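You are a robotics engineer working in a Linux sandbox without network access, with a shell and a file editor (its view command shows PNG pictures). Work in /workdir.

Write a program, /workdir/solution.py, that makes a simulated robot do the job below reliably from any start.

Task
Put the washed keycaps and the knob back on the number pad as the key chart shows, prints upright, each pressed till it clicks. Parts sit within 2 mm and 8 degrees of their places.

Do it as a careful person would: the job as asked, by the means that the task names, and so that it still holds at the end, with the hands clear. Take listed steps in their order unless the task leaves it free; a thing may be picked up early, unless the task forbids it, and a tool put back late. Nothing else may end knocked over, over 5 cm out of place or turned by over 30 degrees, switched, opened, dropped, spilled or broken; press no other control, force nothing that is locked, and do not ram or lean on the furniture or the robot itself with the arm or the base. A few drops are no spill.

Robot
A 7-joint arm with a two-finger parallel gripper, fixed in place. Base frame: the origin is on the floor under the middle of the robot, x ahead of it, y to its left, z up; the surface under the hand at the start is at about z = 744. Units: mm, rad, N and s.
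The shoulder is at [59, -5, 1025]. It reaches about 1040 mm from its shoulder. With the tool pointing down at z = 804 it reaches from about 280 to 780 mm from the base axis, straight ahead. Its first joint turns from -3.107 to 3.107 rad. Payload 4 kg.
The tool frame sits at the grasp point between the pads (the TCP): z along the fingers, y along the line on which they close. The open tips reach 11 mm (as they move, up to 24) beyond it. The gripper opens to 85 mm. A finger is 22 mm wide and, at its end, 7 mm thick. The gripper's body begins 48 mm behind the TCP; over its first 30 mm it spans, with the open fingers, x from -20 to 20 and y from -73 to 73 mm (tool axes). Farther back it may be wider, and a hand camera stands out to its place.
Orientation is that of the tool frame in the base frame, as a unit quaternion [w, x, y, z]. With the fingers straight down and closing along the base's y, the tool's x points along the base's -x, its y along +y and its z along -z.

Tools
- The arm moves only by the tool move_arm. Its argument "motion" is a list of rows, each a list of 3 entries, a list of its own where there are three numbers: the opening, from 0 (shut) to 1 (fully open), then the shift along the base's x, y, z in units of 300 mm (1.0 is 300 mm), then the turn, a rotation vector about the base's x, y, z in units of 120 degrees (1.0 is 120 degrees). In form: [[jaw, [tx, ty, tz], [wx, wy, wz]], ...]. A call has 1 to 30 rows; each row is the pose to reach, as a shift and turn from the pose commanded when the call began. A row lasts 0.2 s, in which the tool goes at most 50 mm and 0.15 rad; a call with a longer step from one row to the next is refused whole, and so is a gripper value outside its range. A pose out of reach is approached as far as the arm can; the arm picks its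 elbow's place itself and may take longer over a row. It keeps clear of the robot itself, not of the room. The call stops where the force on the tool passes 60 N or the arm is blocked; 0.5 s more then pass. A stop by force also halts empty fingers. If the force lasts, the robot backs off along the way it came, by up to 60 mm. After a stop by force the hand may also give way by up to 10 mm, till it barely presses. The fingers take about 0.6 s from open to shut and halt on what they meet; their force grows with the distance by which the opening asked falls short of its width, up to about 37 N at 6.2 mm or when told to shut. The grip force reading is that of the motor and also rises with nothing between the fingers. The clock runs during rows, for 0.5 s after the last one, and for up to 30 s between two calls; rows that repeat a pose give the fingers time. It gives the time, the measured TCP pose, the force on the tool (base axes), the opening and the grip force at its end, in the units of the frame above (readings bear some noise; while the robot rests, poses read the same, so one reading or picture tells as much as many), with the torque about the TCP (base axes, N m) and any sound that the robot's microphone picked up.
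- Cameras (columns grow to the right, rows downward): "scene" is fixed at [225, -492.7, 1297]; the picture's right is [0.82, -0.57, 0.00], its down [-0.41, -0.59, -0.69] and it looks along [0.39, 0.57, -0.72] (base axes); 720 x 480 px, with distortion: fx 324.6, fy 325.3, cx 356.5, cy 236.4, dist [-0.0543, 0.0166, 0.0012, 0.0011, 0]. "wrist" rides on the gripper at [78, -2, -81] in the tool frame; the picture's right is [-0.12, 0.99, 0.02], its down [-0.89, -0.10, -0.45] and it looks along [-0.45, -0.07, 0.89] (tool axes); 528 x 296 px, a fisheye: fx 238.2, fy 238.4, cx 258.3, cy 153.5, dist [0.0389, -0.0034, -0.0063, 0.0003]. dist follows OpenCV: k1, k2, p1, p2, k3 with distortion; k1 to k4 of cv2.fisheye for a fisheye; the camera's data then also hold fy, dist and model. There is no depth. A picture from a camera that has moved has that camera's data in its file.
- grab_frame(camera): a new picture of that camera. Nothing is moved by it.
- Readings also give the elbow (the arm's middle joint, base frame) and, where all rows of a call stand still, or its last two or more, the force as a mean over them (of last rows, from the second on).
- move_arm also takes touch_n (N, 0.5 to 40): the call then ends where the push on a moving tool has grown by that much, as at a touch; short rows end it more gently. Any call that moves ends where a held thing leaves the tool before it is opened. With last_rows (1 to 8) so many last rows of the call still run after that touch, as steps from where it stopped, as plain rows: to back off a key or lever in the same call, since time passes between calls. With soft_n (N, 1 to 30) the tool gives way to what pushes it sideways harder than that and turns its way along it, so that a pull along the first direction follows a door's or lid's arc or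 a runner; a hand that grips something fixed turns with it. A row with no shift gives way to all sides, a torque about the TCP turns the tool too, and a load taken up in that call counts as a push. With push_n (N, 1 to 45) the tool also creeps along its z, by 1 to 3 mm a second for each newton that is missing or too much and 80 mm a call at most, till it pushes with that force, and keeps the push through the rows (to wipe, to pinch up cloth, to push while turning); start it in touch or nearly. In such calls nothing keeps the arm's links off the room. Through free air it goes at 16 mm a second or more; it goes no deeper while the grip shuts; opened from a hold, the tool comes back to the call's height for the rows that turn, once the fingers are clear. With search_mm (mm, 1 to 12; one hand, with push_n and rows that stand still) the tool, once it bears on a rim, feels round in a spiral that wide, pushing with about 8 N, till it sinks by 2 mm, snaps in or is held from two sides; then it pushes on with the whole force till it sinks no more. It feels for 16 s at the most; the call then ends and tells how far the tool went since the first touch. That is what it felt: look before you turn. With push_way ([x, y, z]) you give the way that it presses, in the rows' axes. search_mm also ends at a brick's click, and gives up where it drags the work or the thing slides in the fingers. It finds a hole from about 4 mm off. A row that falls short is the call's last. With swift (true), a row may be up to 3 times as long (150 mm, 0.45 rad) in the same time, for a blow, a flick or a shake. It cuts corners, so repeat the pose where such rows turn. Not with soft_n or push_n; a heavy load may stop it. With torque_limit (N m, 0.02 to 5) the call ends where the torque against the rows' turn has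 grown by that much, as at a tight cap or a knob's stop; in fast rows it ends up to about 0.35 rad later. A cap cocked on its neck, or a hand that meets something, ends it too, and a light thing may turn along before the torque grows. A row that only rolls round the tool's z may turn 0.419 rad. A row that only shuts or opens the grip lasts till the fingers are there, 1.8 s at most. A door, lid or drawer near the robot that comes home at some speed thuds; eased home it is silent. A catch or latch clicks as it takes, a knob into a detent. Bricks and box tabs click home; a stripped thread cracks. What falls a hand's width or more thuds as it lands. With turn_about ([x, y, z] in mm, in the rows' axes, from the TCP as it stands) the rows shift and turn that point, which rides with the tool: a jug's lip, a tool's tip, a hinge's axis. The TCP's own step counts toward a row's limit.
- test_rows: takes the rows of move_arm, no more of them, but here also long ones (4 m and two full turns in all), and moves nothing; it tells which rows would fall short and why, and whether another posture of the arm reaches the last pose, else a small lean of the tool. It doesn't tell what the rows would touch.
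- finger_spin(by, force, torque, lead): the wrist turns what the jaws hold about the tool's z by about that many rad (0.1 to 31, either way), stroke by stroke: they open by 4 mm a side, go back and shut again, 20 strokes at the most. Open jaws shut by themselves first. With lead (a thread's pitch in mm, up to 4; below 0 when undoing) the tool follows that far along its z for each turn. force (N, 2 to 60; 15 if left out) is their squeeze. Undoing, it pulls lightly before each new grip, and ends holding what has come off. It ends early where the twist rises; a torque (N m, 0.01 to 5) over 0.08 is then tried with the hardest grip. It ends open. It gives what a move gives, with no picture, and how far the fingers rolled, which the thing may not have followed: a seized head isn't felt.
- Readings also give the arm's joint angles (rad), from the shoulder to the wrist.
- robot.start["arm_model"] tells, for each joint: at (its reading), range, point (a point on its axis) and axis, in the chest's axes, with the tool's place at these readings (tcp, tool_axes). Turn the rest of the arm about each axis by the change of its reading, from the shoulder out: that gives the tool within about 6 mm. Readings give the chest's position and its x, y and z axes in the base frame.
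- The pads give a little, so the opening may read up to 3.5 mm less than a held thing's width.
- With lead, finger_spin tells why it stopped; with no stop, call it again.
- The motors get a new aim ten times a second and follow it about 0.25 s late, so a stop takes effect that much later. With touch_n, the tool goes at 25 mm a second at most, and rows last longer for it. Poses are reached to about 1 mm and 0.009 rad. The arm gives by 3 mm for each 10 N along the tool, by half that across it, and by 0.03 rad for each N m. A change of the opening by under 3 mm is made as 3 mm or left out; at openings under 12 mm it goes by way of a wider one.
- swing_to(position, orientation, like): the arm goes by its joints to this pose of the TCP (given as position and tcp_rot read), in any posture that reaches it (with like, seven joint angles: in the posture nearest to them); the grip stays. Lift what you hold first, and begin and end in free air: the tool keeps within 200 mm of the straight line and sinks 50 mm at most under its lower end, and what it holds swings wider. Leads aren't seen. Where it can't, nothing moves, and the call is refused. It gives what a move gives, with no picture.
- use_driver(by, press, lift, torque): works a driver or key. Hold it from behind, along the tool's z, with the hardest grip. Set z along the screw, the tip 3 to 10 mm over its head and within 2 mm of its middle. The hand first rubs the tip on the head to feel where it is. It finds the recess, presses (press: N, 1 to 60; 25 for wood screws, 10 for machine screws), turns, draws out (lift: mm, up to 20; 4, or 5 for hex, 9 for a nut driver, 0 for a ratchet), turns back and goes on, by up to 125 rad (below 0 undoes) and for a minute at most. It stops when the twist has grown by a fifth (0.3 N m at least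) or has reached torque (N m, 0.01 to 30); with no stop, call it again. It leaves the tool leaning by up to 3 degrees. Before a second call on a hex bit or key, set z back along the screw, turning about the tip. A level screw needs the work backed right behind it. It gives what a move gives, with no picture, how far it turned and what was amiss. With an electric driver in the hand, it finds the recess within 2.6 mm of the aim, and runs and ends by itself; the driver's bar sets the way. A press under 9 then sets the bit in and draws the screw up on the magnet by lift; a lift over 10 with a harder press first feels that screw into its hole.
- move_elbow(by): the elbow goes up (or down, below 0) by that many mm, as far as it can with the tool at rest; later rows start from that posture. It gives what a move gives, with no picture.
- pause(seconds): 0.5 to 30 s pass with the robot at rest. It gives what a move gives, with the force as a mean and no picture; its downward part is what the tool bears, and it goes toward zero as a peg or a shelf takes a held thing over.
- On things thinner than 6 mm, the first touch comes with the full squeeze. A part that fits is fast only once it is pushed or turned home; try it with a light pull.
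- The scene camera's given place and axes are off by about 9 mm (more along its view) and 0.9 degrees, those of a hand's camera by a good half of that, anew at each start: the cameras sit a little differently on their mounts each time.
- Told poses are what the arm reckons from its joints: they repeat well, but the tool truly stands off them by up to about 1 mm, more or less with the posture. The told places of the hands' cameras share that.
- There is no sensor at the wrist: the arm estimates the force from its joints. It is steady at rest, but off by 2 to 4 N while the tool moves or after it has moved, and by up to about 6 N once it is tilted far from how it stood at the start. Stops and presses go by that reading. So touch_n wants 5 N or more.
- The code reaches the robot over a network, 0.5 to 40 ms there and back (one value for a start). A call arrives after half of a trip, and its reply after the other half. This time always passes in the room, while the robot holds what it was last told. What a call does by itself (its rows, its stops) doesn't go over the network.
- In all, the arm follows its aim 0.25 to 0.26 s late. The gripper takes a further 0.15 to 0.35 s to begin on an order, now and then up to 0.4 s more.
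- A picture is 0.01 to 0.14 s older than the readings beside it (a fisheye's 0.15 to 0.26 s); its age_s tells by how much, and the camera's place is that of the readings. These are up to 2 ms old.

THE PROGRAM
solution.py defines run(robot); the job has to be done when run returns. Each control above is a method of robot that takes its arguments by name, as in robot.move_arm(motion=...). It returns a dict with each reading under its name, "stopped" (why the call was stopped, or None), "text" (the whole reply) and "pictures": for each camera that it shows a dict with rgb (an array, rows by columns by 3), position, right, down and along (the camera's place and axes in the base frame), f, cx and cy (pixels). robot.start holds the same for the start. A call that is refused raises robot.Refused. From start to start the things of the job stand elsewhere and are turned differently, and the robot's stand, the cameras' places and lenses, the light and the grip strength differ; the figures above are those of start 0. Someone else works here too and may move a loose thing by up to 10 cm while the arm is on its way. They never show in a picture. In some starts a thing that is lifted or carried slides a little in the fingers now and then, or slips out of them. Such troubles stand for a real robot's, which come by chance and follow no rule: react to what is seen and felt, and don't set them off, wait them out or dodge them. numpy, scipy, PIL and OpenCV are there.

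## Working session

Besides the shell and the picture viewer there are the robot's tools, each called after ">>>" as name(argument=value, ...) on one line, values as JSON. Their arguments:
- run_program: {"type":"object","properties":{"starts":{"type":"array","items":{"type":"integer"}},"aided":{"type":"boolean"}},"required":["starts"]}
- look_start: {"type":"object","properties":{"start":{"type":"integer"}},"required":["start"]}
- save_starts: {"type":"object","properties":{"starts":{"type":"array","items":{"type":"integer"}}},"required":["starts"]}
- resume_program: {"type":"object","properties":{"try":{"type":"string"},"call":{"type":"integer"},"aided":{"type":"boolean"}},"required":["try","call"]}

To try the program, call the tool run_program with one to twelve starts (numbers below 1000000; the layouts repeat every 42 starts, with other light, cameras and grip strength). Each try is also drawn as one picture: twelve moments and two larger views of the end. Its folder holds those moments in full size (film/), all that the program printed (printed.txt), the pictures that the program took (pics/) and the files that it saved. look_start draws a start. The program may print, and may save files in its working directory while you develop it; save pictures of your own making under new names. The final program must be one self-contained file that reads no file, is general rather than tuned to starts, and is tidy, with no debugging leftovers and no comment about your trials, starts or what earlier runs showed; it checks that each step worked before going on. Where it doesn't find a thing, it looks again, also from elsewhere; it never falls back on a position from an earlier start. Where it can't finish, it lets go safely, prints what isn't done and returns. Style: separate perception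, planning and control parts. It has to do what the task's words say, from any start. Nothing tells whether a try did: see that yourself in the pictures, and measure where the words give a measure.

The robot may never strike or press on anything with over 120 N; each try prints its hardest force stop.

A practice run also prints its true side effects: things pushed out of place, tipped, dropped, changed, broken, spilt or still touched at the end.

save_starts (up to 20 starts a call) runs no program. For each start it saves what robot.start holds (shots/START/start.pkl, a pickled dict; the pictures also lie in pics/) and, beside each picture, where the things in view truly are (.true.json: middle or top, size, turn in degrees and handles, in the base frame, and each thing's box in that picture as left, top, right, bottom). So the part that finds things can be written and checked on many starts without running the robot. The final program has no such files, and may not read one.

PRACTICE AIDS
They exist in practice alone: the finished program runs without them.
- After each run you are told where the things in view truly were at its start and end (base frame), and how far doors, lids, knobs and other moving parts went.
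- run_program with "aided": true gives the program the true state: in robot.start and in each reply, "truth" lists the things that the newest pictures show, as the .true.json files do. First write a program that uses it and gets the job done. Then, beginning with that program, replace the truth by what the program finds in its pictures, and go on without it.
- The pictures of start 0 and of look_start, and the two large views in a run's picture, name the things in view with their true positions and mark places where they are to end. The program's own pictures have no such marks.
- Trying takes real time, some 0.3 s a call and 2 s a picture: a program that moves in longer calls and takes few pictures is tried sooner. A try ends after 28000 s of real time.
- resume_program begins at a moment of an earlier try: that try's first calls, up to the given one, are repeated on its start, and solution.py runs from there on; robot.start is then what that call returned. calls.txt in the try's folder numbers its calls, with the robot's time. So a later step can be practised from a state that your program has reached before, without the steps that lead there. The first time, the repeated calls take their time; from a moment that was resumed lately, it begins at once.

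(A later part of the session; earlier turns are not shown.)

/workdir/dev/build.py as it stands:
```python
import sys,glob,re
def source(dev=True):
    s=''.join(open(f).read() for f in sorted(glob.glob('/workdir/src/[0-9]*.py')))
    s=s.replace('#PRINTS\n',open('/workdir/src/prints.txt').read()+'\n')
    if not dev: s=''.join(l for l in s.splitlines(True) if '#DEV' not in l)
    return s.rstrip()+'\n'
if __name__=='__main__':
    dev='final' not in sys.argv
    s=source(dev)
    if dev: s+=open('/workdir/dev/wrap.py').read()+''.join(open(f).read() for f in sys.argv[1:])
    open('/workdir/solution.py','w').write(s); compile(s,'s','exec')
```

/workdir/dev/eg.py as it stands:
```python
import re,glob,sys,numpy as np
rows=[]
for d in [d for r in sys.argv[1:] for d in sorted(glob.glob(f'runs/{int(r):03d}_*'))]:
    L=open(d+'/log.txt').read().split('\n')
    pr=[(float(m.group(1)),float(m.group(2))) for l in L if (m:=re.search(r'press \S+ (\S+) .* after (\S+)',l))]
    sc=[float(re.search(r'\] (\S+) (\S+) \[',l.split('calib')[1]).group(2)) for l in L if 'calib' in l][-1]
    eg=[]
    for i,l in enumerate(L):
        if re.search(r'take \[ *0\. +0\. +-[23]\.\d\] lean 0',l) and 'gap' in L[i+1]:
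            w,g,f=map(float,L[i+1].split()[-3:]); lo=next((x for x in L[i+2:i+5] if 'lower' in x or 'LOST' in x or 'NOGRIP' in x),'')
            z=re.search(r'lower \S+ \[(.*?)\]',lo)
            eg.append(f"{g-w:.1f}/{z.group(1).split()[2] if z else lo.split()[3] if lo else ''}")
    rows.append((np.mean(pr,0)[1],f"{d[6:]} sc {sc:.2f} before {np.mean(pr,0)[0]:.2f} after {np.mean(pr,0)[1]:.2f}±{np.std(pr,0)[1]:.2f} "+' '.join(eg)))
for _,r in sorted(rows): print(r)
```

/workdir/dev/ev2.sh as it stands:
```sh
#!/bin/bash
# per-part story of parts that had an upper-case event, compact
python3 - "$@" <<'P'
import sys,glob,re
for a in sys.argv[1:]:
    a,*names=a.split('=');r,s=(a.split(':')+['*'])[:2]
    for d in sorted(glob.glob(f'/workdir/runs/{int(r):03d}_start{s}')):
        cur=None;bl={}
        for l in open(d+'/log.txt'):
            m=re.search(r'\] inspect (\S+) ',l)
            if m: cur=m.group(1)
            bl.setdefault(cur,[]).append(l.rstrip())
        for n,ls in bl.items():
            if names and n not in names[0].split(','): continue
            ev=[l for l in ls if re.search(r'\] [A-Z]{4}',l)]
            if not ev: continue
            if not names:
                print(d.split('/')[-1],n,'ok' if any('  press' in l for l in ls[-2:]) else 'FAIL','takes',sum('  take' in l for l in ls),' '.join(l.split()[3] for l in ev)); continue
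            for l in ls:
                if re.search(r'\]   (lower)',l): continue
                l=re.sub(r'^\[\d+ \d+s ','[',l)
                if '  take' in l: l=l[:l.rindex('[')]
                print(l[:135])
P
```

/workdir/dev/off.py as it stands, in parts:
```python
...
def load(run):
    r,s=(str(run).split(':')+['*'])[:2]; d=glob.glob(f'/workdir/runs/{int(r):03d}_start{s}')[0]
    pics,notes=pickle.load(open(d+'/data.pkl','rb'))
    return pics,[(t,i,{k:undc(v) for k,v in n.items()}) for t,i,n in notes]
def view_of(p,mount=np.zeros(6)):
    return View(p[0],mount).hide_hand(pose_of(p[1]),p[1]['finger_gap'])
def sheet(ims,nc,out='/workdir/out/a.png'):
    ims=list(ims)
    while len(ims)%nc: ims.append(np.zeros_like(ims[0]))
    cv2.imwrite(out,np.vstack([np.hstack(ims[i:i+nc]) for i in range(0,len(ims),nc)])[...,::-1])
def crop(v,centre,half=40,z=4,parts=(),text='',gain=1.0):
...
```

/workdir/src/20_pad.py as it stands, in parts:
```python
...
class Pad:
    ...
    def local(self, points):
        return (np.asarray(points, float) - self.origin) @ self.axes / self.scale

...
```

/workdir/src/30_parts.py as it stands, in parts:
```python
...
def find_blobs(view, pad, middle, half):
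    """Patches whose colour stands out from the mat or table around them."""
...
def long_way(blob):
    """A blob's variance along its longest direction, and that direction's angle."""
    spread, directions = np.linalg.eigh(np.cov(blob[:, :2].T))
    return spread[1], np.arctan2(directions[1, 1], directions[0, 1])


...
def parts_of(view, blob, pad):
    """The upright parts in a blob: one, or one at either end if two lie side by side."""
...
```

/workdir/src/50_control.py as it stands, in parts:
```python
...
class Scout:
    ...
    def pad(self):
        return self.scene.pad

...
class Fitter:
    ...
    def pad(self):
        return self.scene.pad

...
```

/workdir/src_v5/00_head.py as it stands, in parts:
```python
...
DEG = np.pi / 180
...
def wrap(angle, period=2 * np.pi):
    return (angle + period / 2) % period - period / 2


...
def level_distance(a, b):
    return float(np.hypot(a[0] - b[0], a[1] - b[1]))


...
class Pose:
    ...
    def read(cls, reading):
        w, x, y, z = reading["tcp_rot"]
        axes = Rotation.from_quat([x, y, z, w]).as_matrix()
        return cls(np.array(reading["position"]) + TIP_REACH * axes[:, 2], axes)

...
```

>>> run_program(starts=[155,205,247,301,303,305,307,309,311,313,315,317])

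```text
start 155: the program ran to its end; ended at 695 s after 437 calls; force stops 0; side effects: none; picture: runs/023_start155/film.png
truly, at the start (base frame, mm): keycap middle [649.0, 78.0, 745.0], turned -69.0 degrees; keycap middle [531.0, -162.0, 745.0], turned -144.0 degrees; keycap middle [623.0, -105.0, 745.0], turned -41.0 degrees; keycap middle [586.0, 133.0, 745.0], turned 139.0 degrees; long keycap middle [550.0, -106.0, 745.0], turned -39.0 degrees; long keycap middle [671.0, -101.0, 745.0], turned -68.0 degrees; wide keycap middle [619.0, -150.0, 745.0], turned -110.0 degrees; keycap middle [541.0, 55.0, 745.0], turned -107.0 degrees; keycap middle [610.0, 92.0, 745.0], turned 70.0 degrees; keycap middle [532.0, -226.0, 745.0], turned -65.0 degrees; keycap middle [647.0, 194.0, 745.0], turned 96.0 degrees; keycap middle [603.0, -231.0, 745.0], turned -99.0 degrees; keycap middle [668.0, -147.0, 745.0], turned 69.0 degrees; keycap middle [679.0, -197.0, 745.0], turned 84.0 degrees; keycap middle [537.0, 106.0, 745.0], turned 49.0 degrees; keycap middle [675.0, 131.0, 745.0], turned 63.0 degrees
truly, at the end (base frame, mm): keycap middle [628.0, 14.0, 765.0], turned -87.0 degrees; keycap middle [629.0, -4.0, 765.0], turned -87.0 degrees; keycap middle [630.0, -22.0, 765.0], turned -87.0 degrees; keycap middle [631.0, -40.0, 765.0], turned -87.0 degrees; long keycap middle [604.0, -41.0, 765.0], turned -87.0 degrees; long keycap middle [568.0, -43.0, 765.0], turned -87.0 degrees; wide keycap middle [557.0, 1.0, 765.0], turned -87.0 degrees; keycap middle [558.0, -26.0, 765.0], turned -87.0 degrees; keycap middle [574.0, 11.0, 765.0], turned -86.0 degrees; keycap middle [575.0, -7.0, 765.0], turned -86.0 degrees; keycap middle [576.0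, -25.0, 765.0], turned -86.0 degrees; keycap middle [592.0, 12.0, 765.0], turned -87.0 degrees; keycap middle [593.0, -6.0, 765.0], turned -87.0 degrees; keycap middle [594.0, -24.0, 765.0], turned -87.0 degrees; keycap middle [610.0, 13.0, 765.0], turned -87.0 degrees; keycap middle [611.0, -5.0, 765.0], turned -88.0 degrees
All keycaps and the knob have clicked home.
{'SQUARE': 1}

start 205: the program ran to its end; ended at 762 s after 478 calls; force stops 0; side effects: none; picture: runs/023_start205/film.png
truly, at the start (base frame, mm): keycap middle [647.0, -318.0, 759.0], turned -30.0 degrees; keycap middle [658.0, -273.0, 759.0], turned -21.0 degrees; keycap middle [647.0, 28.0, 759.0], turned 49.0 degrees; keycap middle [779.0, -283.0, 759.0], turned 119.0 degrees; long keycap middle [639.0, -205.0, 759.0], turned -156.0 degrees; long keycap middle [702.0, -265.0, 759.0], turned -73.0 degrees; wide keycap middle [804.0, -217.0, 759.0], turned 163.0 degrees; keycap middle [646.0, 72.0, 759.0], turned 157.0 degrees; keycap middle [719.0, -33.0, 759.0], turned 42.0 degrees; keycap middle [775.0, -28.0, 759.0], turned 35.0 degrees; keycap middle [695.0, -328.0, 759.0], turned 44.0 degrees; keycap middle [703.0, -216.0, 759.0], turned 98.0 degrees; keycap middle [630.0, -22.0, 759.0], turned 78.0 degrees; keycap middle [710.0, 95.0, 759.0], turned 18.0 degrees; keycap middle [809.0, 29.0, 759.0], turned 23.0 degrees; keycap middle [787.0, -327.0, 759.0], turned 166.0 degrees
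truly, at the end (base frame, mm): keycap middle [748.0, -98.0, 780.0], turned -91.0 degrees; keycap middle [747.0, -116.0, 780.0], turned -91.0 degrees; keycap middle [747.0, -135.0, 780.0], turned -91.0 degrees; keycap middle [747.0, -153.0, 780.0], turned -91.0 degrees; long keycap middle [719.0, -153.0, 780.0], turned -91.0 degrees; long keycap middle [682.0, -152.0, 780.0], turned -91.0 degrees; wide keycap middle [673.0, -106.0, 780.0], turned -91.0 degrees; keycap middle [673.0, -134.0, 780.0], turned -91.0 degrees; keycap middle [692.0, -97.0, 780.0], turned -91.0 degrees; keycap middle [691.0, -115.0, 780.0], turned -91.0 degrees; keycap middle [691.0, -134.0, 780.0], turned -91.0 degrees; keycap middle [710.0, -97.0, 780.0], turned -91.0 degrees; keycap middle [710.0, -116.0, 780.0], turned -91.0 degrees; keycap middle [710.0, -134.0, 780.0], turned -91.0 degrees; keycap middle [729.0, -97.0, 780.0], turned -92.0 degrees; keycap middle [729.0, -116.0, 780.0], turned -91.0 degrees
All keycaps and the knob have clicked home.
{'SQUARE': 1, 'NOGRIP': 1}

start 247: the program ran to its end; ended at 697 s after 430 calls; force stops 0; side effects: none; picture: runs/023_start247/film.png
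truly, at the start (base frame, mm): keycap middle [647.0, -318.0, 759.0], turned -30.0 degrees; keycap middle [658.0, -273.0, 759.0], turned -21.0 degrees; keycap middle [647.0, 28.0, 759.0], turned 49.0 degrees; keycap middle [779.0, -283.0, 759.0], turned 119.0 degrees; long keycap middle [639.0, -205.0, 759.0], turned -156.0 degrees; long keycap middle [702.0, -265.0, 759.0], turned -73.0 degrees; wide keycap middle [804.0, -217.0, 759.0], turned 163.0 degrees; keycap middle [646.0, 72.0, 759.0], turned 157.0 degrees; keycap middle [719.0, -33.0, 759.0], turned 42.0 degrees; keycap middle [775.0, -28.0, 759.0], turned 35.0 degrees; keycap middle [695.0, -328.0, 759.0], turned 44.0 degrees; keycap middle [703.0, -216.0, 759.0], turned 98.0 degrees; keycap middle [630.0, -22.0, 759.0], turned 78.0 degrees; keycap middle [710.0, 95.0, 759.0], turned 18.0 degrees; keycap middle [809.0, 29.0, 759.0], turned 23.0 degrees; keycap middle [787.0, -327.0, 759.0], turned 166.0 degrees
truly, at the end (base frame, mm): keycap middle [747.0, -97.0, 780.0], turned -91.0 degrees; keycap middle [747.0, -116.0, 780.0], turned -91.0 degrees; keycap middle [747.0, -135.0, 780.0], turned -91.0 degrees; keycap middle [747.0, -153.0, 780.0], turned -91.0 degrees; long keycap middle [719.0, -153.0, 780.0], turned -91.0 degrees; long keycap middle [681.0, -152.0, 780.0], turned -91.0 degrees; wide keycap middle [673.0, -106.0, 780.0], turned -92.0 degrees; keycap middle [672.0, -134.0, 780.0], turned -90.0 degrees; keycap middle [691.0, -97.0, 780.0], turned -91.0 degrees; keycap middle [691.0, -115.0, 780.0], turned -91.0 degrees; keycap middle [691.0, -134.0, 780.0], turned -90.0 degrees; keycap middle [710.0, -97.0, 780.0], turned -91.0 degrees; keycap middle [710.0, -116.0, 780.0], turned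 -91.0 degrees; keycap middle [710.0, -134.0, 780.0], turned -90.0 degrees; keycap middle [729.0, -97.0, 780.0], turned -91.0 degrees; keycap middle [728.0, -116.0, 780.0], turned -91.0 degrees
All keycaps and the knob have clicked home.
{}

start 301: the program ran to its end; ended at 716 s after 442 calls; force stops 0; side effects: none; picture: runs/023_start301/film.png
truly, at the start (base frame, mm): keycap middle [707.0, -108.0, 743.0], turned 85.0 degrees; keycap middle [527.0, -339.0, 743.0], turned -75.0 degrees; keycap middle [666.0, -371.0, 743.0], turned 108.0 degrees; keycap middle [504.0, -382.0, 743.0], turned -80.0 degrees; long keycap middle [550.0, -263.0, 743.0], turned -148.0 degrees; long keycap middle [658.0, -296.0, 743.0], turned 55.0 degrees; wide keycap middle [606.0, -339.0, 743.0], turned -117.0 degrees; keycap middle [590.0, -15.0, 743.0], turned -111.0 degrees; keycap middle [587.0, -87.0, 743.0], turned -148.0 degrees; keycap middle [634.0, -388.0, 743.0], turned 113.0 degrees; keycap middle [590.0, -296.0, 743.0], turned 164.0 degrees; keycap middle [677.0, 31.0, 743.0], turned 37.0 degrees; keycap middle [664.0, -101.0, 743.0], turned -151.0 degrees; keycap middle [585.0, -382.0, 743.0], turned 60.0 degrees; keycap middle [655.0, -55.0, 743.0], turned -68.0 degrees; keycap middle [615.0, 50.0, 743.0], turned 107.0 degrees
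truly, at the end (base frame, mm): keycap middle [656.0, -170.0, 763.0], turned -103.0 degrees; keycap middle [652.0, -187.0, 763.0], turned -103.0 degrees; keycap middle [648.0, -205.0, 763.0], turned -103.0 degrees; keycap middle [643.0, -223.0, 763.0], turned -103.0 degrees; long keycap middle [617.0, -217.0, 763.0], turned -103.0 degrees; long keycap middle [581.0, -209.0, 763.0], turned -103.0 degrees; wide keycap middle [582.0, -162.0, 763.0], turned -103.0 degrees; keycap middle [576.0, -189.0, 763.0], turned -103.0 degrees; keycap middle [602.0, -157.0, 763.0], turned -103.0 degrees; keycap middle [598.0, -175.0, 763.0], turned -103.0 degrees; keycap middle [594.0, -193.0, 763.0], turned -103.0 degrees; keycap middle [620.0, -161.0, 763.0], turned -104.0 degrees; keycap middle [616.0, -179.0, 763.0], turned -104.0 degrees; keycap middle [612.0, -197.0, 763.0], turned -103.0 degrees; keycap middle [638.0, -166.0, 763.0], turned -102.0 degrees; keycap middle [634.0, -183.0, 763.0], turned -103.0 degrees
All keycaps and the knob have clicked home.
{}

start 303: the program ran to its end; ended at 742 s after 471 calls; force stops 0; side effects: none; picture: runs/023_start303/film.png
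truly, at the start (base frame, mm): keycap middle [700.0, 248.0, 751.0], turned -36.0 degrees; keycap middle [745.0, -163.0, 751.0], turned 111.0 degrees; keycap middle [655.0, -143.0, 751.0], turned -1.0 degrees; keycap middle [701.0, 313.0, 751.0], turned -19.0 degrees; long keycap middle [731.0, -101.0, 751.0], turned 98.0 degrees; long keycap middle [765.0, -31.0, 751.0], turned -71.0 degrees; wide keycap middle [624.0, -67.0, 751.0], turned -149.0 degrees; keycap middle [697.0, -43.0, 751.0], turned 156.0 degrees; keycap middle [809.0, -51.0, 751.0], turned 111.0 degrees; keycap middle [638.0, 167.0, 751.0], turned 65.0 degrees; keycap middle [600.0, 145.0, 751.0], turned 120.0 degrees; keycap middle [553.0, 203.0, 751.0], turned 42.0 degrees; keycap middle [662.0, -82.0, 751.0], turned 109.0 degrees; keycap middle [640.0, 290.0, 751.0], turned -123.0 degrees; keycap middle [632.0, 209.0, 751.0], turned -134.0 degrees; keycap middle [716.0, 175.0, 751.0], turned 82.0 degrees
truly, at the end (base frame, mm): keycap middle [704.0, 105.0, 772.0], turned -77.0 degrees; keycap middle [708.0, 86.0, 772.0], turned -76.0 degrees; keycap middle [713.0, 68.0, 772.0], turned -77.0 degrees; keycap middle [717.0, 50.0, 772.0], turned -76.0 degrees; long keycap middle [690.0, 43.0, 772.0], turned -76.0 degrees; long keycap middle [653.0, 34.0, 772.0], turned -76.0 degrees; wide keycap middle [633.0, 78.0, 772.0], turned -76.0 degrees; keycap middle [640.0, 50.0, 772.0], turned -76.0 degrees; keycap middle [649.0, 91.0, 772.0], turned -76.0 degrees; keycap middle [653.0, 73.0, 772.0], turned -76.0 degrees; keycap middle [658.0, 55.0, 772.0], turned -75.0 degrees; keycap middle [667.0, 96.0, 772.0], turned -76.0 degrees; keycap middle [672.0, 77.0, 772.0], turned -76.0 degrees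; keycap middle [676.0, 59.0, 772.0], turned -76.0 degrees; keycap middle [686.0, 100.0, 772.0], turned -77.0 degrees; keycap middle [690.0, 82.0, 772.0], turned -77.0 degrees
All keycaps and the knob have clicked home.
{'SQUARE': 1}

start 305: the program ran to its end; ended at 887 s after 542 calls; force stops 0; side effects: none; picture: runs/023_start305/film.png
truly, at the start (base frame, mm): keycap middle [681.0, -168.0, 743.0], turned -36.0 degrees; keycap middle [608.0, -278.0, 743.0], turned -176.0 degrees; keycap middle [689.0, -300.0, 743.0], turned 130.0 degrees; keycap middle [748.0, 184.0, 743.0], turned -44.0 degrees; long keycap middle [763.0, -140.0, 743.0], turned -65.0 degrees; long keycap middle [608.0, -161.0, 743.0], turned 95.0 degrees; wide keycap middle [681.0, -233.0, 743.0], turned -112.0 degrees; keycap middle [676.0, 60.0, 743.0], turned -86.0 degrees; keycap middle [750.0, 58.0, 743.0], turned 27.0 degrees; keycap middle [753.0, -283.0, 743.0], turned 131.0 degrees; keycap middle [690.0, 115.0, 743.0], turned -156.0 degrees; keycap middle [613.0, -215.0, 743.0], turned -7.0 degrees; keycap middle [756.0, -223.0, 743.0], turned 51.0 degrees; keycap middle [582.0, 99.0, 743.0], turned -89.0 degrees; keycap middle [684.0, 175.0, 743.0], turned -54.0 degrees; keycap middle [592.0, 49.0, 743.0], turned 18.0 degrees
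truly, at the end (base frame, mm): keycap middle [710.0, -32.0, 764.0], turned -86.0 degrees; keycap middle [711.0, -51.0, 764.0], turned -87.0 degrees; keycap middle [712.0, -70.0, 764.0], turned -86.0 degrees; keycap middle [713.0, -89.0, 764.0], turned -86.0 degrees; long keycap middle [685.0, -91.0, 764.0], turned -87.0 degrees; long keycap middle [647.0, -93.0, 764.0], turned -87.0 degrees; wide keycap middle [635.0, -46.0, 764.0], turned -86.0 degrees; keycap middle [636.0, -75.0, 764.0], turned -86.0 degrees; keycap middle [653.0, -36.0, 764.0], turned -86.0 degrees; keycap middle [654.0, -55.0, 764.0], turned -87.0 degrees; keycap middle [655.0, -74.0, 764.0], turned -85.0 degrees; keycap middle [672.0, -35.0, 764.0], turned -87.0 degrees; keycap middle [673.0, -54.0, 764.0], turned -87.0 degrees; keycap middle [674.0, -73.0, 764.0], turned -87.0 degrees; keycap middle [691.0, -33.0, 764.0], turned -87.0 degrees; keycap middle [692.0, -52.0, 764.0], turned -87.0 degrees
All keycaps and the knob have clicked home.
{'NOGRIP': 1, 'STOPPED': 4, 'LOST': 4, 'MISSET': 4}

start 307: the program ran to its end; ended at 688 s after 427 calls; force stops 0; side effects: none; picture: runs/023_start307/film.png
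truly, at the start (base frame, mm): keycap middle [599.0, 25.0, 759.0], turned 102.0 degrees; keycap middle [571.0, -417.0, 759.0], turned 132.0 degrees; keycap middle [503.0, -327.0, 759.0], turned 68.0 degrees; keycap middle [680.0, -71.0, 759.0], turned -103.0 degrees; long keycap middle [658.0, -313.0, 759.0], turned 57.0 degrees; long keycap middle [569.0, -362.0, 759.0], turned -170.0 degrees; wide keycap middle [511.0, -270.0, 759.0], turned -73.0 degrees; keycap middle [610.0, -292.0, 759.0], turned 101.0 degrees; keycap middle [625.0, -131.0, 759.0], turned -136.0 degrees; keycap middle [711.0, -134.0, 759.0], turned -123.0 degrees; keycap middle [623.0, -408.0, 759.0], turned 135.0 degrees; keycap middle [557.0, -48.0, 759.0], turned -156.0 degrees; keycap middle [656.0, -367.0, 759.0], turned -110.0 degrees; keycap middle [498.0, -403.0, 759.0], turned -21.0 degrees; keycap middle [541.0, -88.0, 759.0], turned 70.0 degrees; keycap middle [639.0, -40.0, 759.0], turned 112.0 degrees
truly, at the end (base frame, mm): keycap middle [640.0, -188.0, 779.0], turned -103.0 degrees; keycap middle [636.0, -206.0, 779.0], turned -103.0 degrees; keycap middle [632.0, -223.0, 779.0], turned -103.0 degrees; keycap middle [627.0, -240.0, 779.0], turned -103.0 degrees; long keycap middle [601.0, -234.0, 779.0], turned -103.0 degrees; long keycap middle [567.0, -226.0, 779.0], turned -103.0 degrees; wide keycap middle [568.0, -180.0, 779.0], turned -103.0 degrees; keycap middle [562.0, -206.0, 779.0], turned -103.0 degrees; keycap middle [588.0, -176.0, 779.0], turned -103.0 degrees; keycap middle [584.0, -193.0, 779.0], turned -105.0 degrees; keycap middle [580.0, -211.0, 779.0], turned -103.0 degrees; keycap middle [605.0, -180.0, 779.0], turned -104.0 degrees; keycap middle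 [601.0, -197.0, 779.0], turned -104.0 degrees; keycap middle [597.0, -215.0, 779.0], turned -103.0 degrees; keycap middle [622.0, -184.0, 779.0], turned -103.0 degrees; keycap middle [618.0, -201.0, 779.0], turned -103.0 degrees
All keycaps and the knob have clicked home.
{}

start 309: the program ran to its end; ended at 869 s after 506 calls; force stops 0; side effects: none; picture: runs/023_start309/film.png
truly, at the start (base frame, mm): keycap middle [554.0, -340.0, 749.0], turned -146.0 degrees; keycap middle [561.0, -447.0, 749.0], turned 153.0 degrees; keycap middle [557.0, -161.0, 749.0], turned -85.0 degrees; keycap middle [589.0, -59.0, 749.0], turned -91.0 degrees; long keycap middle [632.0, -355.0, 749.0], turned -103.0 degrees; long keycap middle [547.0, -404.0, 749.0], turned 166.0 degrees; wide keycap middle [493.0, -324.0, 749.0], turned 30.0 degrees; keycap middle [633.0, -75.0, 749.0], turned -42.0 degrees; keycap middle [492.0, -445.0, 749.0], turned -80.0 degrees; keycap middle [643.0, -35.0, 749.0], turned 66.0 degrees; keycap middle [596.0, 3.0, 749.0], turned -100.0 degrees; keycap middle [689.0, -130.0, 749.0], turned 143.0 degrees; keycap middle [490.0, -392.0, 749.0], turned 51.0 degrees; keycap middle [644.0, -421.0, 749.0], turned -101.0 degrees; keycap middle [611.0, -486.0, 749.0], turned 148.0 degrees; keycap middle [613.0, -128.0, 749.0], turned 34.0 degrees
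truly, at the end (base frame, mm): keycap middle [632.0, -230.0, 769.0], turned -105.0 degrees; keycap middle [627.0, -248.0, 769.0], turned -105.0 degrees; keycap middle [622.0, -266.0, 769.0], turned -105.0 degrees; keycap middle [618.0, -283.0, 769.0], turned -105.0 degrees; long keycap middle [591.0, -276.0, 769.0], turned -105.0 degrees; long keycap middle [555.0, -267.0, 769.0], turned -105.0 degrees; wide keycap middle [558.0, -220.0, 769.0], turned -105.0 degrees; keycap middle [551.0, -246.0, 769.0], turned -105.0 degrees; keycap middle [579.0, -216.0, 769.0], turned -105.0 degrees; keycap middle [574.0, -233.0, 769.0], turned -104.0 degrees; keycap middle [569.0, -251.0, 769.0], turned -105.0 degrees; keycap middle [596.0, -220.0, 769.0], turned -105.0 degrees; keycap middle [592.0, -238.0, 769.0], turned -104.0 degrees; keycap middle [587.0, -256.0, 769.0], turned -105.0 degrees; keycap middle [614.0, -225.0, 769.0], turned -105.0 degrees; keycap middle [609.0, -243.0, 769.0], turned -105.0 degrees
All keycaps and the knob have clicked home.
{'STOPPED': 1, 'LOST': 1, 'MISSET': 1, 'MISS': 2, 'NOGRIP': 1, 'SQUARE': 1}

start 311: the program ran to its end; ended at 705 s after 434 calls; force stops 0; side effects: none; picture: runs/023_start311/film.png
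truly, at the start (base frame, mm): keycap middle [690.0, -140.0, 752.0], turned -56.0 degrees; keycap middle [590.0, 132.0, 752.0], turned -88.0 degrees; keycap middle [699.0, -242.0, 752.0], turned 106.0 degrees; keycap middle [644.0, 58.0, 752.0], turned -123.0 degrees; long keycap middle [590.0, -130.0, 752.0], turned 176.0 degrees; long keycap middle [762.0, -100.0, 752.0], turned -131.0 degrees; wide keycap middle [668.0, -177.0, 752.0], turned -140.0 degrees; keycap middle [607.0, -184.0, 752.0], turned -118.0 degrees; keycap middle [714.0, 53.0, 752.0], turned 50.0 degrees; keycap middle [643.0, -217.0, 752.0], turned -23.0 degrees; keycap middle [731.0, -219.0, 752.0], turned 151.0 degrees; keycap middle [631.0, 171.0, 752.0], turned -141.0 degrees; keycap middle [544.0, 192.0, 752.0], turned 139.0 degrees; keycap middle [730.0, 140.0, 752.0], turned -57.0 degrees; keycap middle [763.0, -186.0, 752.0], turned -113.0 degrees; keycap middle [590.0, 41.0, 752.0], turned -140.0 degrees
truly, at the end (base frame, mm): keycap middle [692.0, 2.0, 771.0], turned -85.0 degrees; keycap middle [694.0, -16.0, 771.0], turned -84.0 degrees; keycap middle [695.0, -34.0, 771.0], turned -84.0 degrees; keycap middle [697.0, -51.0, 771.0], turned -84.0 degrees; long keycap middle [671.0, -54.0, 771.0], turned -85.0 degrees; long keycap middle [636.0, -57.0, 771.0], turned -85.0 degrees; wide keycap middle [622.0, -14.0, 771.0], turned -84.0 degrees; keycap middle [625.0, -41.0, 771.0], turned -84.0 degrees; keycap middle [639.0, -4.0, 771.0], turned -84.0 degrees; keycap middle [641.0, -21.0, 771.0], turned -84.0 degrees; keycap middle [643.0, -39.0, 771.0], turned -84.0 degrees; keycap middle [657.0, -2.0, 771.0], turned -84.0 degrees; keycap middle [658.0, -20.0, 771.0], turned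 -84.0 degrees; keycap middle [660.0, -37.0, 771.0], turned -84.0 degrees; keycap middle [674.0, 0.0, 771.0], turned -84.0 degrees; keycap middle [676.0, -18.0, 771.0], turned -84.0 degrees
All keycaps and the knob have clicked home.
{'SQUARE': 1}

start 313: the program ran to its end; ended at 684 s after 428 calls; force stops 0; side effects: none; picture: runs/023_start313/film.png
truly, at the start (base frame, mm): keycap middle [697.0, -387.0, 755.0], turned -52.0 degrees; keycap middle [637.0, -354.0, 755.0], turned -129.0 degrees; keycap middle [761.0, -15.0, 755.0], turned 80.0 degrees; keycap middle [547.0, -302.0, 755.0], turned -173.0 degrees; long keycap middle [622.0, -303.0, 755.0], turned -63.0 degrees; long keycap middle [581.0, -246.0, 755.0], turned -65.0 degrees; wide keycap middle [711.0, -285.0, 755.0], turned 149.0 degrees; keycap middle [617.0, -5.0, 755.0], turned 147.0 degrees; keycap middle [543.0, -377.0, 755.0], turned -156.0 degrees; keycap middle [643.0, 95.0, 755.0], turned 35.0 degrees; keycap middle [643.0, -242.0, 755.0], turned -63.0 degrees; keycap middle [661.0, 11.0, 755.0], turned 13.0 degrees; keycap middle [734.0, -56.0, 755.0], turned 69.0 degrees; keycap middle [676.0, -318.0, 755.0], turned -12.0 degrees; keycap middle [682.0, -50.0, 755.0], turned 85.0 degrees; keycap middle [671.0, 70.0, 755.0], turned -151.0 degrees
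truly, at the end (base frame, mm): keycap middle [679.0, -139.0, 776.0], turned -99.0 degrees; keycap middle [676.0, -158.0, 776.0], turned -99.0 degrees; keycap middle [674.0, -176.0, 776.0], turned -99.0 degrees; keycap middle [671.0, -195.0, 776.0], turned -100.0 degrees; long keycap middle [643.0, -191.0, 776.0], turned -99.0 degrees; long keycap middle [606.0, -185.0, 776.0], turned -99.0 degrees; wide keycap middle [604.0, -137.0, 776.0], turned -99.0 degrees; keycap middle [600.0, -165.0, 776.0], turned -99.0 degrees; keycap middle [624.0, -131.0, 776.0], turned -99.0 degrees; keycap middle [621.0, -149.0, 776.0], turned -99.0 degrees; keycap middle [618.0, -168.0, 776.0], turned -99.0 degrees; keycap middle [642.0, -134.0, 776.0], turned -100.0 degrees; keycap middle [639.0, -152.0, 776.0], turned -99.0 degrees; keycap middle [637.0, -171.0, 776.0], turned -99.0 degrees; keycap middle [661.0, -137.0, 776.0], turned -98.0 degrees; keycap middle [658.0, -155.0, 776.0], turned -99.0 degrees
All keycaps and the knob have clicked home.
{}

start 315: the program ran to its end; ended at 663 s after 417 calls; force stops 0; side effects: none; picture: runs/023_start315/film.png
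truly, at the start (base frame, mm): keycap middle [661.0, -84.0, 758.0], turned -112.0 degrees; keycap middle [596.0, -249.0, 758.0], turned -97.0 degrees; keycap middle [631.0, 51.0, 758.0], turned 171.0 degrees; keycap middle [669.0, -332.0, 758.0], turned 26.0 degrees; long keycap middle [514.0, -240.0, 758.0], turned 15.0 degrees; long keycap middle [657.0, -289.0, 758.0], turned 94.0 degrees; wide keycap middle [598.0, -332.0, 758.0], turned 115.0 degrees; keycap middle [670.0, 48.0, 758.0], turned 170.0 degrees; keycap middle [708.0, -83.0, 758.0], turned -20.0 degrees; keycap middle [512.0, -284.0, 758.0], turned -118.0 degrees; keycap middle [584.0, 3.0, 758.0], turned 81.0 degrees; keycap middle [660.0, -47.0, 758.0], turned 59.0 degrees; keycap middle [497.0, -360.0, 758.0], turned -19.0 degrees; keycap middle [570.0, -41.0, 758.0], turned 95.0 degrees; keycap middle [566.0, -364.0, 758.0], turned 26.0 degrees; keycap middle [631.0, -375.0, 758.0], turned -103.0 degrees
truly, at the end (base frame, mm): keycap middle [663.0, -149.0, 778.0], turned -105.0 degrees; keycap middle [658.0, -167.0, 778.0], turned -105.0 degrees; keycap middle [653.0, -184.0, 778.0], turned -105.0 degrees; keycap middle [649.0, -202.0, 778.0], turned -105.0 degrees; long keycap middle [623.0, -195.0, 778.0], turned -105.0 degrees; long keycap middle [588.0, -186.0, 778.0], turned -105.0 degrees; wide keycap middle [590.0, -139.0, 778.0], turned -105.0 degrees; keycap middle [583.0, -166.0, 778.0], turned -105.0 degrees; keycap middle [610.0, -135.0, 778.0], turned -106.0 degrees; keycap middle [606.0, -153.0, 778.0], turned -105.0 degrees; keycap middle [601.0, -170.0, 778.0], turned -105.0 degrees; keycap middle [628.0, -140.0, 778.0], turned -105.0 degrees; keycap middle [623.0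, -158.0, 778.0], turned -105.0 degrees; keycap middle [618.0, -175.0, 778.0], turned -104.0 degrees; keycap middle [645.0, -145.0, 778.0], turned -105.0 degrees; keycap middle [641.0, -162.0, 778.0], turned -105.0 degrees
All keycaps and the knob have clicked home.
{}

start 317: the program ran to its end; ended at 675 s after 421 calls; force stops 0; side effects: none; picture: runs/023_start317/film.png
truly, at the start (base frame, mm): keycap middle [565.0, 53.0, 757.0], turned 19.0 degrees; keycap middle [729.0, 60.0, 757.0], turned -175.0 degrees; keycap middle [544.0, 189.0, 757.0], turned 30.0 degrees; keycap middle [686.0, 111.0, 757.0], turned -114.0 degrees; long keycap middle [595.0, -146.0, 757.0], turned 132.0 degrees; long keycap middle [652.0, -207.0, 757.0], turned -79.0 degrees; wide keycap middle [731.0, -140.0, 757.0], turned 20.0 degrees; keycap middle [706.0, -209.0, 757.0], turned -113.0 degrees; keycap middle [641.0, -156.0, 757.0], turned 55.0 degrees; keycap middle [565.0, -193.0, 757.0], turned -130.0 degrees; keycap middle [701.0, 158.0, 757.0], turned 148.0 degrees; keycap middle [636.0, 107.0, 757.0], turned 75.0 degrees; keycap middle [635.0, 154.0, 757.0], turned 97.0 degrees; keycap middle [573.0, 91.0, 757.0], turned 115.0 degrees; keycap middle [567.0, -246.0, 757.0], turned -117.0 degrees; keycap middle [632.0, -249.0, 757.0], turned 88.0 degrees
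truly, at the end (base frame, mm): keycap middle [671.0, -21.0, 777.0], turned -89.0 degrees; keycap middle [672.0, -39.0, 777.0], turned -88.0 degrees; keycap middle [673.0, -56.0, 777.0], turned -88.0 degrees; keycap middle [673.0, -74.0, 777.0], turned -88.0 degrees; long keycap middle [647.0, -75.0, 777.0], turned -88.0 degrees; long keycap middle [611.0, -76.0, 777.0], turned -88.0 degrees; wide keycap middle [601.0, -32.0, 777.0], turned -89.0 degrees; keycap middle [602.0, -59.0, 777.0], turned -88.0 degrees; keycap middle [618.0, -23.0, 777.0], turned -87.0 degrees; keycap middle [619.0, -40.0, 777.0], turned -88.0 degrees; keycap middle [619.0, -58.0, 777.0], turned -89.0 degrees; keycap middle [636.0, -22.0, 777.0], turned -88.0 degrees; keycap middle [637.0, -40.0, 777.0], turned -88.0 degrees; keycap middle [637.0, -58.0, 777.0], turned -88.0 degrees; keycap middle [654.0, -22.0, 777.0], turned -88.0 degrees; keycap middle [654.0, -39.0, 777.0], turned -89.0 degrees
All keycaps and the knob have clicked home.
{}
```

```bash
cd /workdir && export OMP_NUM_THREADS=1 && rm -rf src_v6 && cp -r src src_v6; python3 dev/eg.py 23; dev/ev2.sh 23; grep -hE "LOST|HEARD" runs/023*/log.txt
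```

```text
23_start155 sc 0.94 before -0.76 after -1.86±0.34 -0.5/-0.4 -0.5/-0.2 -0.5/-0.1 -1.2/-0.7 -0.5/-0.5 -1.2/-0.7
23_start247 sc 0.98 before -0.36 after -1.47±0.13 -0.3/-0.1 -0.7/-0.4 -0.3/-0.1 -0.3/-0.4 -0.7/-0.5 -0.7/-0.7
23_start315 sc 0.95 before -0.41 after -1.44±0.13 -0.4/-0.2 -0.4/-0. -0.8/-0.5 -0.4/-0.8 -0.8/-0.6 -0.8/-0.3
23_start309 sc 0.97 before -0.25 after -1.43±0.14 -0.6/-0.2 -0.6/-0.4 -0.6/-0.3 -0.6/-0.4 -0.6/-0.2 -0.6/-0.2
23_start303 sc 0.99 before -0.23 after -1.36±0.13 -0.5/-0.1 -0.5/-0.1 -0.5/-0.1 -1.0/-1.4 -0.5/-0. -0.5/-0.3
23_start305 sc 1.00 before -0.17 after -1.31±0.09 -0.7/-1.3 -1.1/-0.6 -0.7/-0.2 -0.7/-1.4 -0.7/-0.3 -0.7/-0.4
23_start307 sc 0.94 before -0.27 after -1.29±0.12 -0.5/-0.4 -0.5/-0. -0.5/-0.2 -0.5/-0. -0.8/-0.6 -0.5/-0.6
23_start311 sc 0.93 before -0.10 after -1.28±0.11 -0.2/0.1 -0.2/0.1 -0.7/0.3 -0.7/-0.5 -0.7/-0.4 -0.7/-0.3
23_start301 sc 0.96 before -0.11 after -1.25±0.10 -0.4/-0.2 -0.7/-0.7 -0.4/-0.2 -0.4/-0. -0.7/-0.5 -0.4/-0.3
23_start205 sc 0.98 before -0.04 after -1.22±0.12 -0.4/-0.4 -0.4/0. -0.7/-0.4 -0.7/-0.5 -0.7/0. -0.4/-0.1
23_start317 sc 0.93 before -0.14 after -1.19±0.14 -0.5/0.2 -0.8/-0.9 -0.8/-0.3 -0.5/0.3 -0.5/-0.6 -0.5/-0.
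23_start313 sc 0.98 before -0.06 after -1.18±0.10 -0.5/-0.2 -0.5/-0.3 -0.5/0.3 -0.5/0.4 -0.5/0.1 -0.5/0.3
023_start155 1 ok takes 2 SQUARE
023_start205 - ok takes 1 SQUARE
023_start205 6 ok takes 2 NOGRIP
023_start303 7 ok takes 2 SQUARE
023_start305 - ok takes 3 NOGRIP
023_start305 x ok takes 3 STOPPED LOST MISSET
023_start305 5 ok takes 3 STOPPED LOST MISSET
023_start305 7 ok takes 3 STOPPED LOST MISSET
023_start305 8 ok takes 4 STOPPED LOST MISSET
023_start309 Enter ok takes 6 STOPPED LOST MISSET MISS MISS NOGRIP
023_start309 9 ok takes 2 SQUARE
023_start311 1 ok takes 2 SQUARE
[130 224s p30] LOST x 10.8 [116.7  21.4  28. ]
[237 402s p50] LOST 5 11.2 [ 8.6  7.6 49.8]
[329 552s p62] LOST 7 12.9 [-39.9   0.8  48.9]
[370 613s p69] LOST 8 12.9 [-9.5  0.4 43.4]
[89 144s p23] LOST Enter 12.1 [100.7 -13.9  44.8]
```

```bash
cd /workdir && export OMP_NUM_THREADS=1 && python3 - <<'P'
import sys,re,ast,collections
sys.path.insert(0,'dev'); import build
s=build.source(False); print(len(s.splitlines()),'lines')
for i,l in enumerate(s.splitlines()):
    if len(l)>120: print(i+1,len(l),l)
t=ast.parse(s)
words=collections.Counter(re.findall(r'\w+',s))
for n in ast.walk(t):
    if isinstance(n,(ast.FunctionDef,ast.ClassDef)) and words[n.name]<2: print('unused',n.name)
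    if isinstance(n,ast.Name) and isinstance(n.ctx,ast.Store) and words[n.id]<2: print('unused name',n.id)
    if isinstance(n,ast.FunctionDef):
        loads={x.id for x in ast.walk(n) if isinstance(x,ast.Name) and isinstance(x.ctx,ast.Load)}
        for a in [x.arg for x in n.args.args]+[x.id for x in ast.walk(n) if isinstance(x,ast.Name) and isinstance(x.ctx,ast.Store)]:
            if a not in loads and a not in('self','_','cls'): print('unused local',n.name,a)
P
grep -n "stems(\|find_pad(\|match_stems(" src/*.py | grep -v DEV; dev/ev2.sh 23:309=Enter
```

```text
1716 lines
637 123         ground = cv2.medianBlur(np.uint8(np.clip(np.where(surface, blueness, extremes) * 80 + 128, 0, 255)), 71) / 80 - 1.6
665 125     down, across = np.gradient(ndimage.gaussian_filter(view.sample(view.rgb.mean(-1), level_grid(blob.mean(0), 11, 0.5)), 1))
1024 121         cost = np.linalg.norm((spots - near)[:, :2], axis=1) + 20 * (np.maximum(room - free, 0) + np.maximum(stretch, 0))
1032 127         swing = model.roll(end) - model.roll(start) + wrap(model.bearing(model.wrist(end)) - model.bearing(model.wrist(start)))
1103 122                             + 0.25 * abs(grip.held.middle[0]) + 0.1 * (grip.held.middle[2] + grip.width) - 8 * grip.cover)
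1127 123         seat, others, round_part = home_pose(self.pad, part.name, CLICK_TRAVEL), self.scene.others(part), part.name == KNOB
src/20_pad.py:27:    def stems(self, names=KEY_CHART):
src/20_pad.py:46:def find_pad(view, mat_z, bare=KEY_CHART):
src/20_pad.py:64:def match_stems(view, stems, within):
src/20_pad.py:108:        rough = find_pad(view, pad.origin[2])
src/20_pad.py:110:            sightings.append((view, *match_stems(view, rough.stems(), 3.0)))
src/20_pad.py:115:        stems, mount, strays = Pad(x[:3], x[3], x[4]).stems(), x[5:11], x[11:].reshape(-1, 3)
src/50_control.py:158:            self.scene.pad = find_pad(view, ROUGH_TABLE_Z)
src/50_control.py:215:        if abs(now.pad.stems() - self.pad.stems()).max() > 1.4:
[p23] inspect Enter Enter m0.06 i0.82 moved [0.2 0.1 0. ] 0 lead 0.5
[p23]   take [ 0.   0.  -6.4] lean 0 roll -64 0.63 
[p23]   gap 16.2 16.0 25.6
[p23] STOPPED stopped in row 9: the held thing left the tool; the commanded pose is now the measured one [] [-0.412, 0.916, 0.384, 1.24
[p23] LOST Enter 12.1 [100.7 -13.9  44.8]
[p24]   set None
[p24] MISSET Enter
[p25]   again 0.99 [0. 0. 0.] 0.0
[p26]   again 0.98 [0. 0. 0.] 0.0
[p29] resting Enter m0.42 i0.02 180 [128.7 -34.3  11. ]
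[p29] inspect Enter Enter m0.42 i0.00 moved [-3.4  1.3  0. ] 100 lead 1.0 vague
[p29]   take [ 0.   0.  -9.7] lean 0 roll -60 0.9 
[p29] MISS [4.  1.7 6.1] [2.5 5.9 9.4] [-0.393, 0.976, 0.525, 1.307, -0.531, 0.99, -0.677]
[p29] MISS [ 1.1 -0.1  1.7] [2.1 3.1 3.5] [-0.394, 0.976, 0.529, 1.304, -0.525, 0.998, -0.682]
[p29]   gap 17.1 0.0 72.7
[p29] NOGRIP Enter [-1.6 -1.4  9.1]
[p32] resting Enter m0.43 i0.01 180 [129.4 -34.4  11. ]
[p32] inspect Enter Enter m0.44 i0.00 moved [-0.3 -0.6  0. ] -2 lead 1.0 vague
[p32]   take [  0.    0.  -10.9] lean 0 roll 28 0.87 
[p32]   gap 35.5 19.9 82.7
[p35] resting Enter m0.06 i1.45 180 [137.   57.2  11. ]
[p35] inspect Enter Enter m0.06 i1.45 moved [ 17.5  -8.7 -10.6] -131 lead 1.0  180
[p35]   take [3.1 0.  5.9] lean 36 roll -71 0.23 
[p35]   gap 35.9 35.5 31.9
[p35]   elbow [0.033, 1.178, 0.984, 1.67, -0.278, 0.394, -1.169] [-0.349, 0.956, 0.279, 1.653, 1.051, 0.625, -2.243]
[p38] resting Enter m0.15 i0.02 99 [274.9 -89.5  11. ]
[p38] inspect Enter Enter m0.15 i0.02 moved [-0.4 -2.   0. ] 0 lead 1.0  99
[p38]   take [ 5.1  0.  -5.1] lean 27 roll -44 0.63 
[p38]   gap 35.9 35.5 24.9
[p39] inspect Enter Enter m0.06 i0.81 moved [ 2.8  8.4 -3.1] 0 lead 0.51
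[p39]   take [ 0.   0.  -6.4] lean 0 roll 36 0.63 
[p39]   gap 16.2 16.4 25.2
[p40]   set Enter m0.08 i1.10 [-0.1  0.3] -0.3
[p40]   press Enter -0.3 29.0 [ 0.9  1.4 29.4] after -1.5
[p40]   elbow [-0.951, 1.066, -0.967, 1.361, 0.897, 1.178, 1.199] [-0.552, 0.843, -0.103, 1.381, 0.098, 0.925, 1.731]
```

```bash
cd /workdir && export OMP_NUM_THREADS=1 && cat > dev/t33.py <<'P'
exec(open('/workdir/dev/off.py').read())
ims=[]
for a in sys.argv[1:]:
    run,idx=a.split('='); pics,notes=load(run)
    for i in map(int,idx.split(',')):
        n=[x for x in notes if x[1]==i and x[2].get('rough') is not None][0][2]
        ims.append(crop(view_of(pics[i],n['mount']),n['rough'].middle,56,3,text=f'{run} p{i}'))
sheet(ims,3)
P
python3 dev/t33.py 23:309=27,28,29
```

```text
(no output)
```

View /workdir/out/a.png

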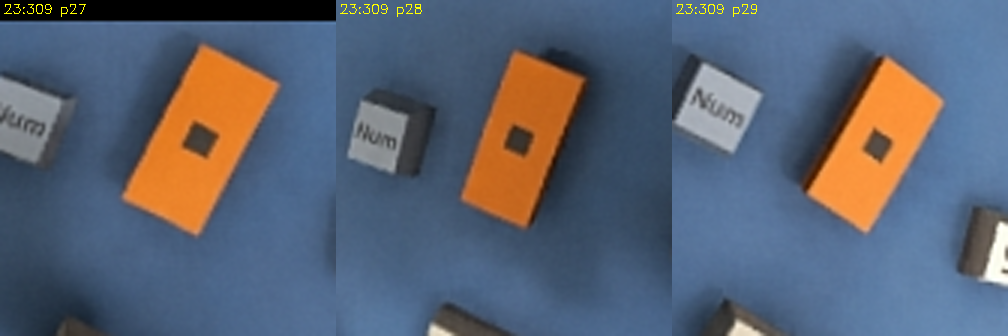

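```bash
cd /workdir && export OMP_NUM_THREADS=1 && cat > dev/t34.py <<'P'
exec(open('/workdir/dev/off.py').read())
def show(p): return p and f'{p.name} m{p.misfit:.2f} i{p.ink:.2f} lead {p.lead:.2f} {pad.local(p.middle)} yaw {wrap(p.edge_yaw-pad.yaw)/DEG:.0f} tilt {p.tilt/DEG:.0f} vague {p.vague}'
run,idx=sys.argv[1].split('='); pics,notes=load(run)
for i in map(int,idx.split(',')):
    n=[x for x in notes if x[1]==i and x[2].get('rough') is not None][0][2]
    v=view_of(pics[i],n['mount']); pad=n['pad']; r=n['rough']; print('rough',show(r))
    for blob in find_blobs(v,pad,r.middle,85):
        if level_distance(blob.mean(0),r.middle)<25:
            print(i,len(blob),pad.local(blob.mean(0)),long_way(blob),[show(p) for p in parts_of(v,blob,pad)])
P
python3 dev/t34.py 23:309=27,28,29,30,31,32
```

```text
rough Enter m0.00 i0.00 lead 1.00 [129.02 -30.57   5.5 ] yaw -2 tilt 0 vague True
27 849 [137.1  -25.89   5.69] (np.float64(129.8778267091342), np.float64(2.116089924280967)) ['knob m0.42 i0.00 lead 1.00 [144.93 -17.28   7.25] yaw 108 tilt 0 vague False', 'knob m0.42 i0.00 lead 1.00 [128.66 -34.29   7.25] yaw 98 tilt 0 vague False']
rough Enter m0.00 i0.00 lead 1.00 [129.02 -30.57   5.5 ] yaw -2 tilt 0 vague True
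28 915 [135.   -25.83   5.69] (np.float64(135.5838549631535), np.float64(2.110268261138822)) ['knob m0.49 i0.00 lead 1.00 [127.7  -33.77   7.25] yaw 106 tilt 0 vague False', 'knob m0.33 i0.00 lead 1.00 [143.06 -17.84   7.25] yaw 124 tilt 0 vague False']
rough Enter m0.00 i0.00 lead 1.00 [129.02 -30.57   5.5 ] yaw -2 tilt 0 vague True
29 947 [138.29 -26.22   5.69] (np.float64(130.35323736325236), np.float64(2.1150406125672907)) ['knob m0.36 i0.00 lead 1.00 [131.69 -34.37   7.25] yaw 133 tilt 0 vague False']
rough Enter m0.42 i0.00 lead 1.00 [128.66 -34.29   5.5 ] yaw 98 tilt 0 vague True
30 843 [137.86 -25.99   5.69] (np.float64(129.14893046904837), np.float64(2.107402332585692)) ['knob m0.44 i0.00 lead 1.00 [129.37 -34.41   7.25] yaw 96 tilt 0 vague False', 'knob m0.42 i0.00 lead 1.00 [145.59 -17.63   7.25] yaw 109 tilt 0 vague False']
rough Enter m0.42 i0.00 lead 1.00 [128.66 -34.29   5.5 ] yaw 98 tilt 0 vague True
31 910 [136.1  -26.05   5.69] (np.float64(135.34359272726363), np.float64(2.103812007335234)) ['knob m0.34 i0.00 lead 1.00 [144.08 -18.05   7.25] yaw 124 tilt 0 vague False']
rough Enter m0.42 i0.00 lead 1.00 [128.66 -34.29   5.5 ] yaw 98 tilt 0 vague True
32 948 [139.3  -26.47   5.69] (np.float64(131.25140828049467), np.float64(2.1005602952981306)) ['knob m0.36 i0.00 lead 1.00 [132.32 -35.09   7.25] yaw 125 tilt 0 vague False']
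```

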